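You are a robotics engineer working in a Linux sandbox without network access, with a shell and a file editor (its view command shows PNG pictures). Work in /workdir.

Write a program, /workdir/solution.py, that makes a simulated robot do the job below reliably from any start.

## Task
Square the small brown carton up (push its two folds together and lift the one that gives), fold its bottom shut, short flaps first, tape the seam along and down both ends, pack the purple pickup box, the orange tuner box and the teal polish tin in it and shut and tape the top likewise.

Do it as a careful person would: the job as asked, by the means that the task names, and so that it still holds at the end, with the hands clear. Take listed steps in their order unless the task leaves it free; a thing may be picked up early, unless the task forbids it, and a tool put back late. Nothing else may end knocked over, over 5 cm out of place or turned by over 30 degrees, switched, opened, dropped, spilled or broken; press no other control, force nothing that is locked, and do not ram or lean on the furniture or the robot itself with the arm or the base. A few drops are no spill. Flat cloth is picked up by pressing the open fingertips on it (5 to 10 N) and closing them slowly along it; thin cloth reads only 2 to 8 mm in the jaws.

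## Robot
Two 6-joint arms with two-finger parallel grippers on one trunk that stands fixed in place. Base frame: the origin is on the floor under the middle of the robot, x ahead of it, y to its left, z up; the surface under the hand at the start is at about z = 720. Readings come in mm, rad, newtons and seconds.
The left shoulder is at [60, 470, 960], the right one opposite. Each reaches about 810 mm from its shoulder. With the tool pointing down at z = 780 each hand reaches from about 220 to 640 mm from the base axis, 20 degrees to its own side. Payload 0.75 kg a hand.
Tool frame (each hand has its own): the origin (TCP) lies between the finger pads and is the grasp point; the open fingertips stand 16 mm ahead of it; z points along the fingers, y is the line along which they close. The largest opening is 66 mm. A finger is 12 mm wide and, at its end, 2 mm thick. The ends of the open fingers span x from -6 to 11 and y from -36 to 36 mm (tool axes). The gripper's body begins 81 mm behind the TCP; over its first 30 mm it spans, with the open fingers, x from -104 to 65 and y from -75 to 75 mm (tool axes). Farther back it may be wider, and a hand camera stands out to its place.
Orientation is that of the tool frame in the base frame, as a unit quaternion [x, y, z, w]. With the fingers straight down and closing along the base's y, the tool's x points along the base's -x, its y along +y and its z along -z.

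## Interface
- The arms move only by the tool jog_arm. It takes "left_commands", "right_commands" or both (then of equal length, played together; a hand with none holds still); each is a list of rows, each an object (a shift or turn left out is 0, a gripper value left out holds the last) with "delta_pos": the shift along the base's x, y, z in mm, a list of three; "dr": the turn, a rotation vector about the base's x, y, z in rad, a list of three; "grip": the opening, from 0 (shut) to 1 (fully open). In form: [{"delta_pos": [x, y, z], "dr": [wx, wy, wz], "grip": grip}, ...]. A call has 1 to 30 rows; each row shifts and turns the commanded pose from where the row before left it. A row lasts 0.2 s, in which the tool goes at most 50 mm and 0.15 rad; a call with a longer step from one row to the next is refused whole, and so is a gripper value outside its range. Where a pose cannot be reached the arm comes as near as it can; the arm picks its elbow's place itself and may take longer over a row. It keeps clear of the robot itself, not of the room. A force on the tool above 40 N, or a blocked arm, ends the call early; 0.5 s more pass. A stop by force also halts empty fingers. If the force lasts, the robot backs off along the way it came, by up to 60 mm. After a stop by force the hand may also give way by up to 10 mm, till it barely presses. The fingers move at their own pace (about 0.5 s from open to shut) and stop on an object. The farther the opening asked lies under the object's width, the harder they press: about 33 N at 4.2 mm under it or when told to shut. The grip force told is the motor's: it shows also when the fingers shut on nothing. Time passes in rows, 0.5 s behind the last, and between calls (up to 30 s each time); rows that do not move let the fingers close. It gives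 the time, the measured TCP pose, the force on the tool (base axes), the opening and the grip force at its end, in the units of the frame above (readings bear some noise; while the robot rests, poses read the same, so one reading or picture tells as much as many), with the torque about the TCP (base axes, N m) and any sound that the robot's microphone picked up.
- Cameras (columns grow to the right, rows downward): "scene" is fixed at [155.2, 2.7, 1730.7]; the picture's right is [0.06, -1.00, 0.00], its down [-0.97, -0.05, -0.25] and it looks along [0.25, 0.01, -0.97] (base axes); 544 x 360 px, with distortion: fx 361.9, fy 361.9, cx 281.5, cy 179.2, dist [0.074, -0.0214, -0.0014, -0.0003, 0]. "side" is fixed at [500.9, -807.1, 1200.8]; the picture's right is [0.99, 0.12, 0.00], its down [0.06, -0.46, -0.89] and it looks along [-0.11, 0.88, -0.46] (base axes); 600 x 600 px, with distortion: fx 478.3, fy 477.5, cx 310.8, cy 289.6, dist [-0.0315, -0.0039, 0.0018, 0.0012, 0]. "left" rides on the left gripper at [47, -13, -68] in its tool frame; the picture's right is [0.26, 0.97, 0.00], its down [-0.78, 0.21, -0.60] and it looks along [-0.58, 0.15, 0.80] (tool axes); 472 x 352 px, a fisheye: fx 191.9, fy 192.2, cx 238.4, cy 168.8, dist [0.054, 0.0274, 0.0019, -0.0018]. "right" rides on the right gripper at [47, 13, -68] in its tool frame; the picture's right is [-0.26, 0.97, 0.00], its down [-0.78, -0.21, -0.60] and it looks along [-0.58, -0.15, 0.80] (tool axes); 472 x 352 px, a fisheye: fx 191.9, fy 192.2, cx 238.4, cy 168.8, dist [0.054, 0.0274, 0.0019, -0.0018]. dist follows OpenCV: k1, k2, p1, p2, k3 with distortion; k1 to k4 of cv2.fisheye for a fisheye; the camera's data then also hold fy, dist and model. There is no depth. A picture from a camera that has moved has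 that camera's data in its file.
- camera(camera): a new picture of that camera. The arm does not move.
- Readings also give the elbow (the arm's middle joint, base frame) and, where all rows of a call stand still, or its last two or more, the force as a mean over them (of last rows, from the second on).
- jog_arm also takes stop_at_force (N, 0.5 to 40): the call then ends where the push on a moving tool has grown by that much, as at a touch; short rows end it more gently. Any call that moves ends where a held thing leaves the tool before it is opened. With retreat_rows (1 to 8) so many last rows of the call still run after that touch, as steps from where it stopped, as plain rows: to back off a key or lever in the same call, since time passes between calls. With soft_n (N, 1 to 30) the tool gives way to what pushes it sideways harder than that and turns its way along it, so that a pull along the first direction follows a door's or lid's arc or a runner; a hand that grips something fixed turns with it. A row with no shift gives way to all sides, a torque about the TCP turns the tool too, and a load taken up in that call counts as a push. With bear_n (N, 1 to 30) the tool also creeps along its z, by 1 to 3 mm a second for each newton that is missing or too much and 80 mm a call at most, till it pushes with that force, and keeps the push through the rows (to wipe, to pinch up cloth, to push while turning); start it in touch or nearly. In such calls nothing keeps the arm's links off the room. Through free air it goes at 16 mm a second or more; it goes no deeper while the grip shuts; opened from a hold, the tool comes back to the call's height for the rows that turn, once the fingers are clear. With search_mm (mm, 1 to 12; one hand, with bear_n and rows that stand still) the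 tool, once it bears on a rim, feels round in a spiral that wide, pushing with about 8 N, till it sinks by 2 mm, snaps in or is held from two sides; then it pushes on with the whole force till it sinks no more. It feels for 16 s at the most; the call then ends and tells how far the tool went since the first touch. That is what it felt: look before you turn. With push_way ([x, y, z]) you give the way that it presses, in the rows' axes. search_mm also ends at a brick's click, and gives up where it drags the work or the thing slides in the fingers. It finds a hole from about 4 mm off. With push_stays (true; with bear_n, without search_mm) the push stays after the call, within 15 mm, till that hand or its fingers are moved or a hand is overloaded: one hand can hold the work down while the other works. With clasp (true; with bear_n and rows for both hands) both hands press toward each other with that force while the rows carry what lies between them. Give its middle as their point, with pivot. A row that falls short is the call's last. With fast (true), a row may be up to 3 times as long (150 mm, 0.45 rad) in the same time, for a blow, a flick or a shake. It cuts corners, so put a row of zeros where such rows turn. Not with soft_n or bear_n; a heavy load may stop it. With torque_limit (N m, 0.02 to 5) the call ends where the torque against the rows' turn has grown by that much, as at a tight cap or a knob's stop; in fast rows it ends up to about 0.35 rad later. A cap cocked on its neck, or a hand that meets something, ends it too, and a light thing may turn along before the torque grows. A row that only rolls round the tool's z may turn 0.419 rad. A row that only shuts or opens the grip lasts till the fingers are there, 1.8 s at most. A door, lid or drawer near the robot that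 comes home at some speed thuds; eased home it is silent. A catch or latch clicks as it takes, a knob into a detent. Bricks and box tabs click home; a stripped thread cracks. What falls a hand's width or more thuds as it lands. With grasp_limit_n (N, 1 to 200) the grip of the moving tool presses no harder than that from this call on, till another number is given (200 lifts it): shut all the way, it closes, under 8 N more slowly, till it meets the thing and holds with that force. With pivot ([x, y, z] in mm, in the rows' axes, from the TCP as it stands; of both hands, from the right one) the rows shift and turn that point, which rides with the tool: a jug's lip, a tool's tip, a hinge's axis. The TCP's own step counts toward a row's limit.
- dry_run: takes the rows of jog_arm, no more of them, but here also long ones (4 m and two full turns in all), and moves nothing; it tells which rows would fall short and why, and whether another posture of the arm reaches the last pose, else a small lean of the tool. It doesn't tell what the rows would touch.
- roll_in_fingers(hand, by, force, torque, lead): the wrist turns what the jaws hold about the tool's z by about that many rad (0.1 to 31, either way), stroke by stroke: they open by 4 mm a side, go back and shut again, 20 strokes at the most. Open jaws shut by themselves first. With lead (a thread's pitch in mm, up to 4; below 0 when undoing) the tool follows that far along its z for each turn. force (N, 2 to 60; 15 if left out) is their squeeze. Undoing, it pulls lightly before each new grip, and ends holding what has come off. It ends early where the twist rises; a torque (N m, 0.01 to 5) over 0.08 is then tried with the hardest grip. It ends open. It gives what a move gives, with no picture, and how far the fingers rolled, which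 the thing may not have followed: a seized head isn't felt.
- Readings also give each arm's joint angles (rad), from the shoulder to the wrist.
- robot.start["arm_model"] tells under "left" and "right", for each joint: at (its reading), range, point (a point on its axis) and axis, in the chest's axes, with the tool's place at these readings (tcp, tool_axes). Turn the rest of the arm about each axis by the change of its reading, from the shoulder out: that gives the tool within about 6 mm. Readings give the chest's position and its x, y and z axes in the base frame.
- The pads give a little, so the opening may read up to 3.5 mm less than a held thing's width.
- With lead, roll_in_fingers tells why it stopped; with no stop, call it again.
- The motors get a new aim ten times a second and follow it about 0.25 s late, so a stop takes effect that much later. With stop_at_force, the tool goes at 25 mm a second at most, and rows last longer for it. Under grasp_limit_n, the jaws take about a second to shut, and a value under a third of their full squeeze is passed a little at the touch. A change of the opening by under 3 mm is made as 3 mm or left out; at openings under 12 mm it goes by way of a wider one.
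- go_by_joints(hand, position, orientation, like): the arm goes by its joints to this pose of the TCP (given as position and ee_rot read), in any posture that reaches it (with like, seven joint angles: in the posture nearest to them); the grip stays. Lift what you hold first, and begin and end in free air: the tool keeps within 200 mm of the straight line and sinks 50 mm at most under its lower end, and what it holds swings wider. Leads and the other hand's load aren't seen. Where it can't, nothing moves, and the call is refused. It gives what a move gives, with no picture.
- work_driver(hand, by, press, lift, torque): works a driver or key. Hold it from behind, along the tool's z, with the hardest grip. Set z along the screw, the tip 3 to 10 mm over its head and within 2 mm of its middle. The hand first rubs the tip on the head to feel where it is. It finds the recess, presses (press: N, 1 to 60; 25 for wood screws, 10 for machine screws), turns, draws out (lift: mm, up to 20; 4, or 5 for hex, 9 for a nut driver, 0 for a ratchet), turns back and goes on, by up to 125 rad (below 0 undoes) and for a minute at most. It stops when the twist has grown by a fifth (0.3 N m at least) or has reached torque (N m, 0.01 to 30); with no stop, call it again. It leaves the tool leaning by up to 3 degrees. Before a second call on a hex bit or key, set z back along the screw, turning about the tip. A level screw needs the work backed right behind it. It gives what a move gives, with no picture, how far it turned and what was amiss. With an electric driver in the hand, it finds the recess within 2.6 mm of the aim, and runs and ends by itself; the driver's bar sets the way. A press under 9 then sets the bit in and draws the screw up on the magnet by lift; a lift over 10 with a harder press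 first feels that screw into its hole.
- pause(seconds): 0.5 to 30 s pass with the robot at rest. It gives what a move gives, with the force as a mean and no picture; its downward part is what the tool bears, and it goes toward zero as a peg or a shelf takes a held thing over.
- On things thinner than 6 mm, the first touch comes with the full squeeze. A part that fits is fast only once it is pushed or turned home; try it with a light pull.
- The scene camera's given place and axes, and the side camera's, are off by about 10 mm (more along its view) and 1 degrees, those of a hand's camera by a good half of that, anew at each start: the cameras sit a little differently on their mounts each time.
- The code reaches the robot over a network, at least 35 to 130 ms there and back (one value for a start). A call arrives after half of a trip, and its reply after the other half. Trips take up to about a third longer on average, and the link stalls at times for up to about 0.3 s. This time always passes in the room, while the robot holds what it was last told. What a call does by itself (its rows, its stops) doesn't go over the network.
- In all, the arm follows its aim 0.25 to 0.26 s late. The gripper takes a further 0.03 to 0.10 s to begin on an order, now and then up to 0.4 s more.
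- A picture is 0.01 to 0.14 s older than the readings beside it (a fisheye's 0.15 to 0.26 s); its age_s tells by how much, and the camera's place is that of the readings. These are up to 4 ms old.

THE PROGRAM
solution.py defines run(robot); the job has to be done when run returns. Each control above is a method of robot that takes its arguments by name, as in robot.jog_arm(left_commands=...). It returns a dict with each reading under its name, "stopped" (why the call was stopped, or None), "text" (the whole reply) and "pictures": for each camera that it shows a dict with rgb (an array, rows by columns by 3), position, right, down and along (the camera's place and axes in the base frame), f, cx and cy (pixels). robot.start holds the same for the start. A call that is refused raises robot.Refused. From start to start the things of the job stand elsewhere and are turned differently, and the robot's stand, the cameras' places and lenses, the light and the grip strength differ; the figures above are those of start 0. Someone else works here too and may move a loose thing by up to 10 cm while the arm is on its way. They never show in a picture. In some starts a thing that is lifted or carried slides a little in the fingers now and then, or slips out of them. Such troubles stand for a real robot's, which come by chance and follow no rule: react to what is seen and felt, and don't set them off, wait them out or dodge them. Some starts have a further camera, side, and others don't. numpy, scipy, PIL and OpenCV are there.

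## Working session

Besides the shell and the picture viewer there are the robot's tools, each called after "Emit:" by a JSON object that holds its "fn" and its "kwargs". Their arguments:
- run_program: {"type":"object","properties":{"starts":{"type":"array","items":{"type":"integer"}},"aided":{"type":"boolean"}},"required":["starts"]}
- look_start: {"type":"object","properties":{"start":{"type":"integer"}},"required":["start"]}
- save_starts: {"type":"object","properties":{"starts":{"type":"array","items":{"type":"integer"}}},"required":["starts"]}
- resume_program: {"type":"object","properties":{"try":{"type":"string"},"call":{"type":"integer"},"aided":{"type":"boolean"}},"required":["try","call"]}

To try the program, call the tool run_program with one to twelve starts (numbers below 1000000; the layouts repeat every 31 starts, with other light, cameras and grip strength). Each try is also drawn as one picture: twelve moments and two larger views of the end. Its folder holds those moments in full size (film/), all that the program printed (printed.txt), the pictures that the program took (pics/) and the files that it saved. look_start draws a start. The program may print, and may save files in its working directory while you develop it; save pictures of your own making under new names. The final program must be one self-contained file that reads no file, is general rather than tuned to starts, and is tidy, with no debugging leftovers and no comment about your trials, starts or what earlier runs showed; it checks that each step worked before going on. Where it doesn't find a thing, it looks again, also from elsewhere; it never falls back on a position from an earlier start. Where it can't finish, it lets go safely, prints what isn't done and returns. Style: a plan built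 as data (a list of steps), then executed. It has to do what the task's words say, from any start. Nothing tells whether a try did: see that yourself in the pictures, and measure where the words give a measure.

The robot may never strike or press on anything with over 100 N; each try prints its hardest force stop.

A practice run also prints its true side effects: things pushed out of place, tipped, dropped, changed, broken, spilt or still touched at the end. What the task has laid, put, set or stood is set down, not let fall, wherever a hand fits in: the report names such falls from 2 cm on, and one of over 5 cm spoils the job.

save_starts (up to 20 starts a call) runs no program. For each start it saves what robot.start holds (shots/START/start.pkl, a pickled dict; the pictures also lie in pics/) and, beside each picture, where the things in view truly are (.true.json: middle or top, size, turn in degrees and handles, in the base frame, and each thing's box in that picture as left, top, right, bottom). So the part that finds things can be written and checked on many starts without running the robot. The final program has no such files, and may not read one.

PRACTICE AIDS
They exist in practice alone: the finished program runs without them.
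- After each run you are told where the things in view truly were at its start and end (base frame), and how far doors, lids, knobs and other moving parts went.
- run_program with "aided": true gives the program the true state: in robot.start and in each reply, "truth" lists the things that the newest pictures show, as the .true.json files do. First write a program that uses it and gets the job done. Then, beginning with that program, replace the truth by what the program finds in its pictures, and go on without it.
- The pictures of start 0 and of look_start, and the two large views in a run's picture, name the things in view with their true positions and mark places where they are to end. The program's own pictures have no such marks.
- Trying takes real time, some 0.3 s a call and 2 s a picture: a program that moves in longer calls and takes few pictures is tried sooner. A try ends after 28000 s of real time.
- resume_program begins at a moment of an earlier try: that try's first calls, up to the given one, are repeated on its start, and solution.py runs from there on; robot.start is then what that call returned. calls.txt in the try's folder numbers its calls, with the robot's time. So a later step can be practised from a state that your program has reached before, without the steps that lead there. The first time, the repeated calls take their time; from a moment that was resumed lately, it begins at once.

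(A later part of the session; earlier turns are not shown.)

View /workdir/view/v117.png

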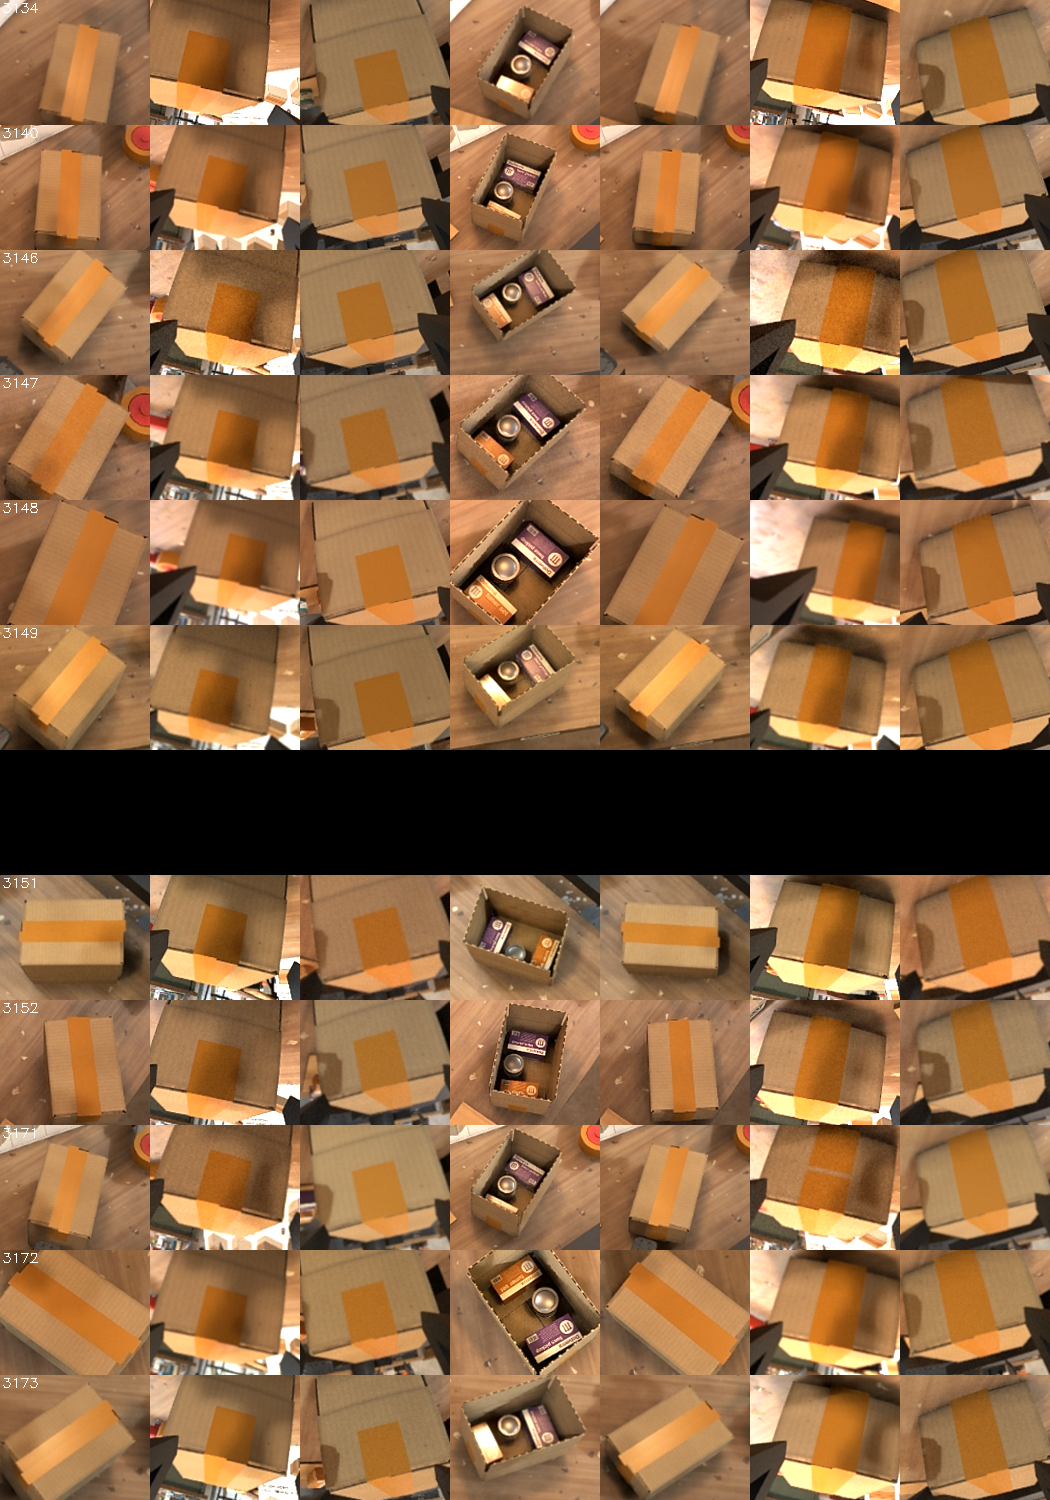

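View /workdir/runs/117_start3150/film.png

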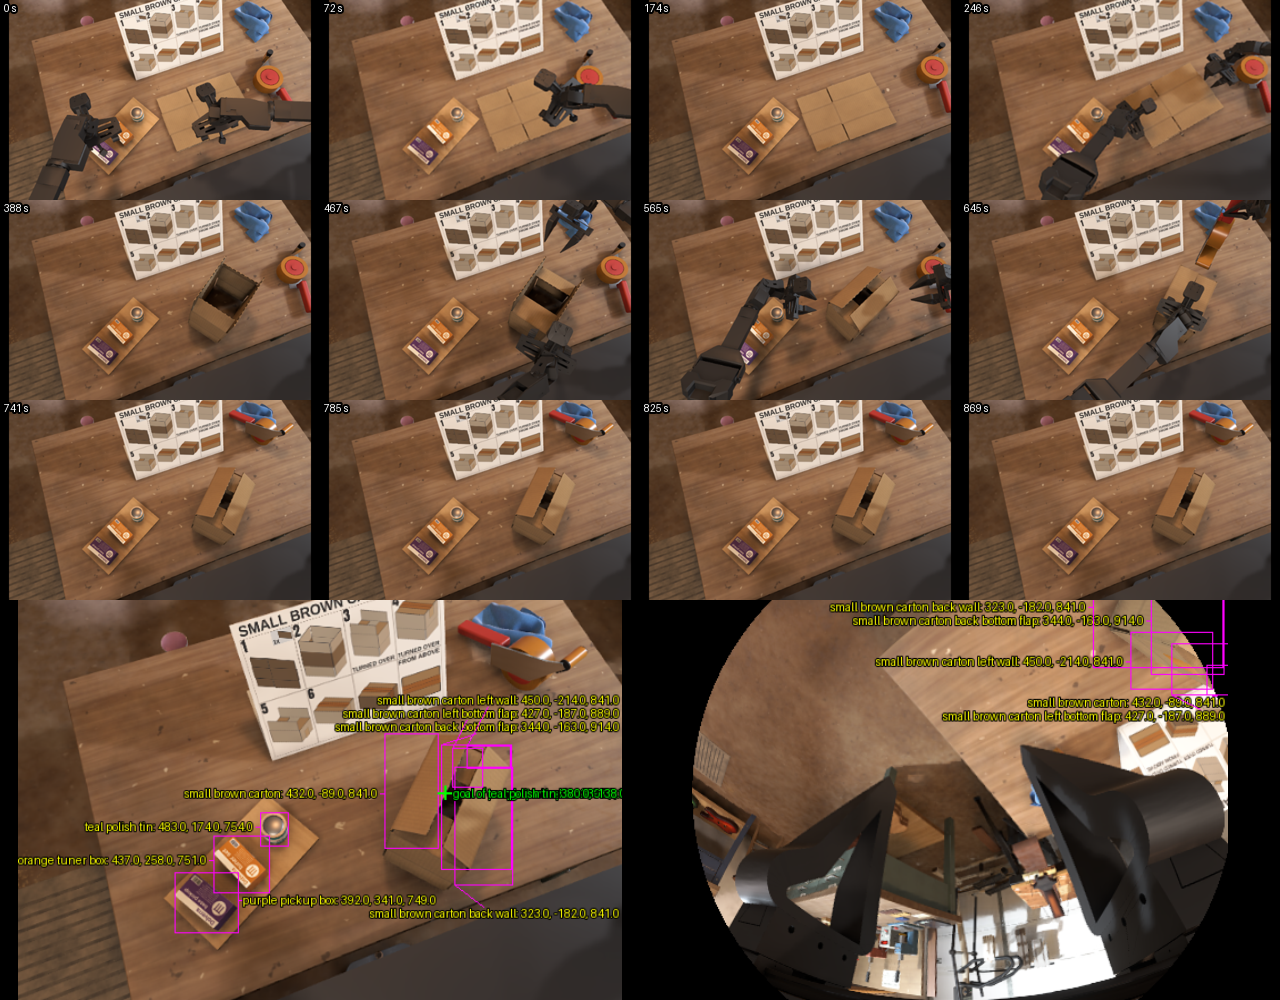

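```bash
cd /workdir && md5sum solution.py sol_117.py && python3 -m py_compile solution.py && echo compiled && wc -l solution.py && grep -n -i -E "open\(|pickle|truth|imwrite|\.save\(|np\.load|debug|TODO" solution.py | head -20; ls /tmp/bash_jobs.$UID | wc -l
```

```text
89caf3cef462ad7678f90f62083519da  solution.py
89caf3cef462ad7678f90f62083519da  sol_117.py
compiled
2847 solution.py
1
```

View /workdir/view/v117.png

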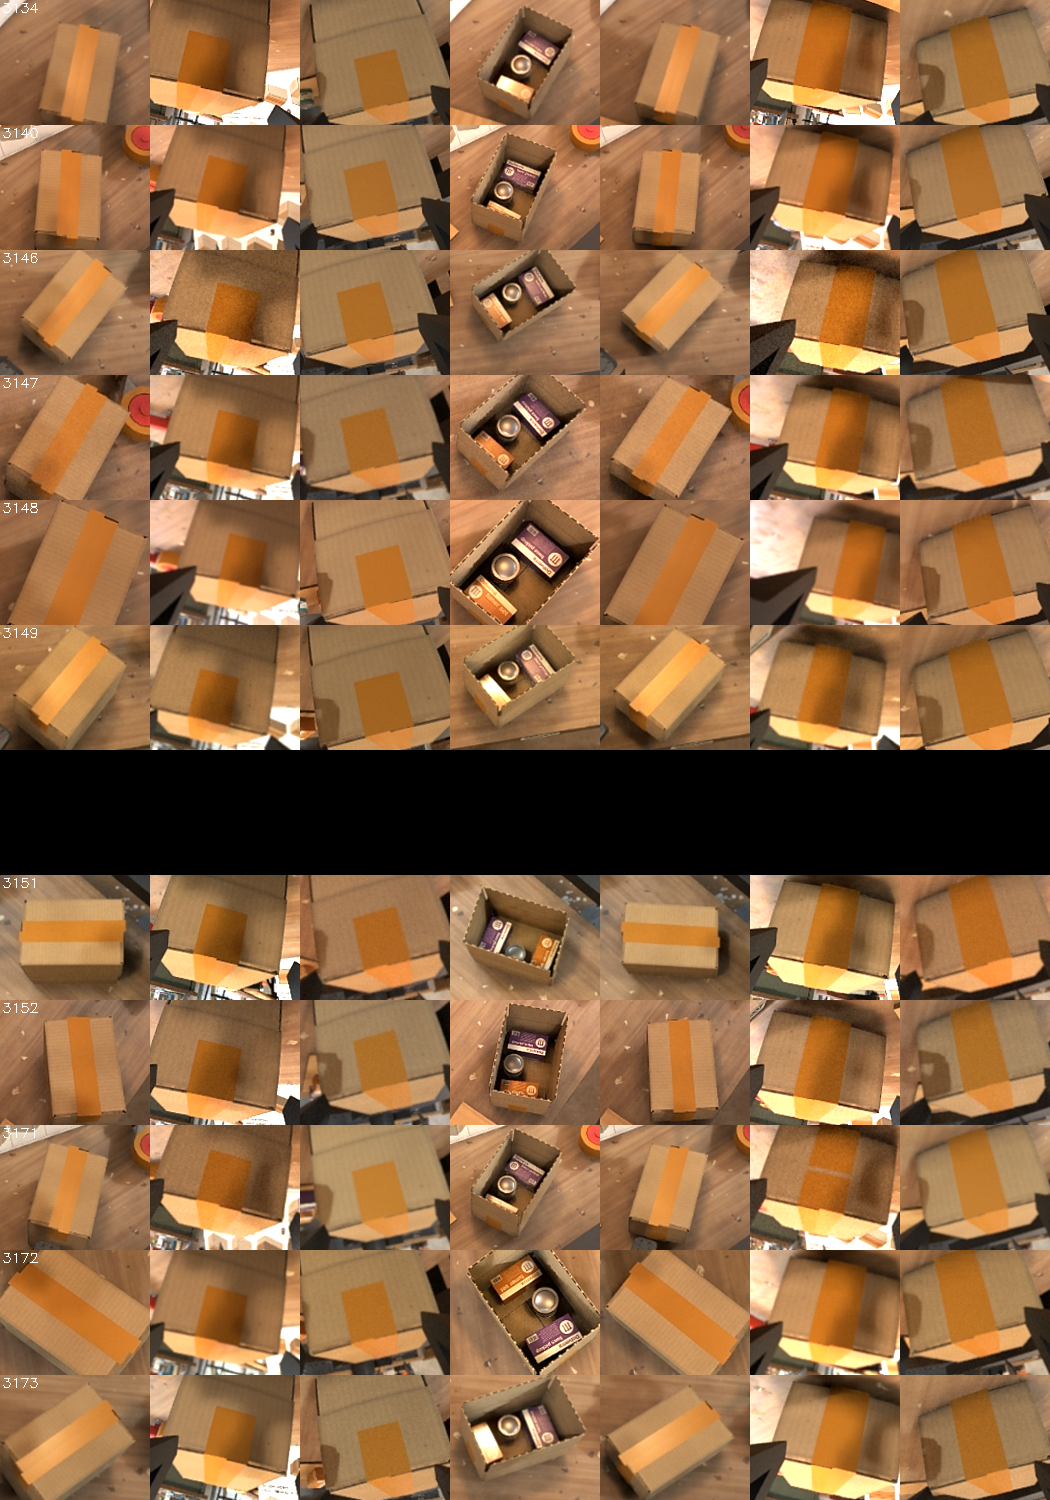

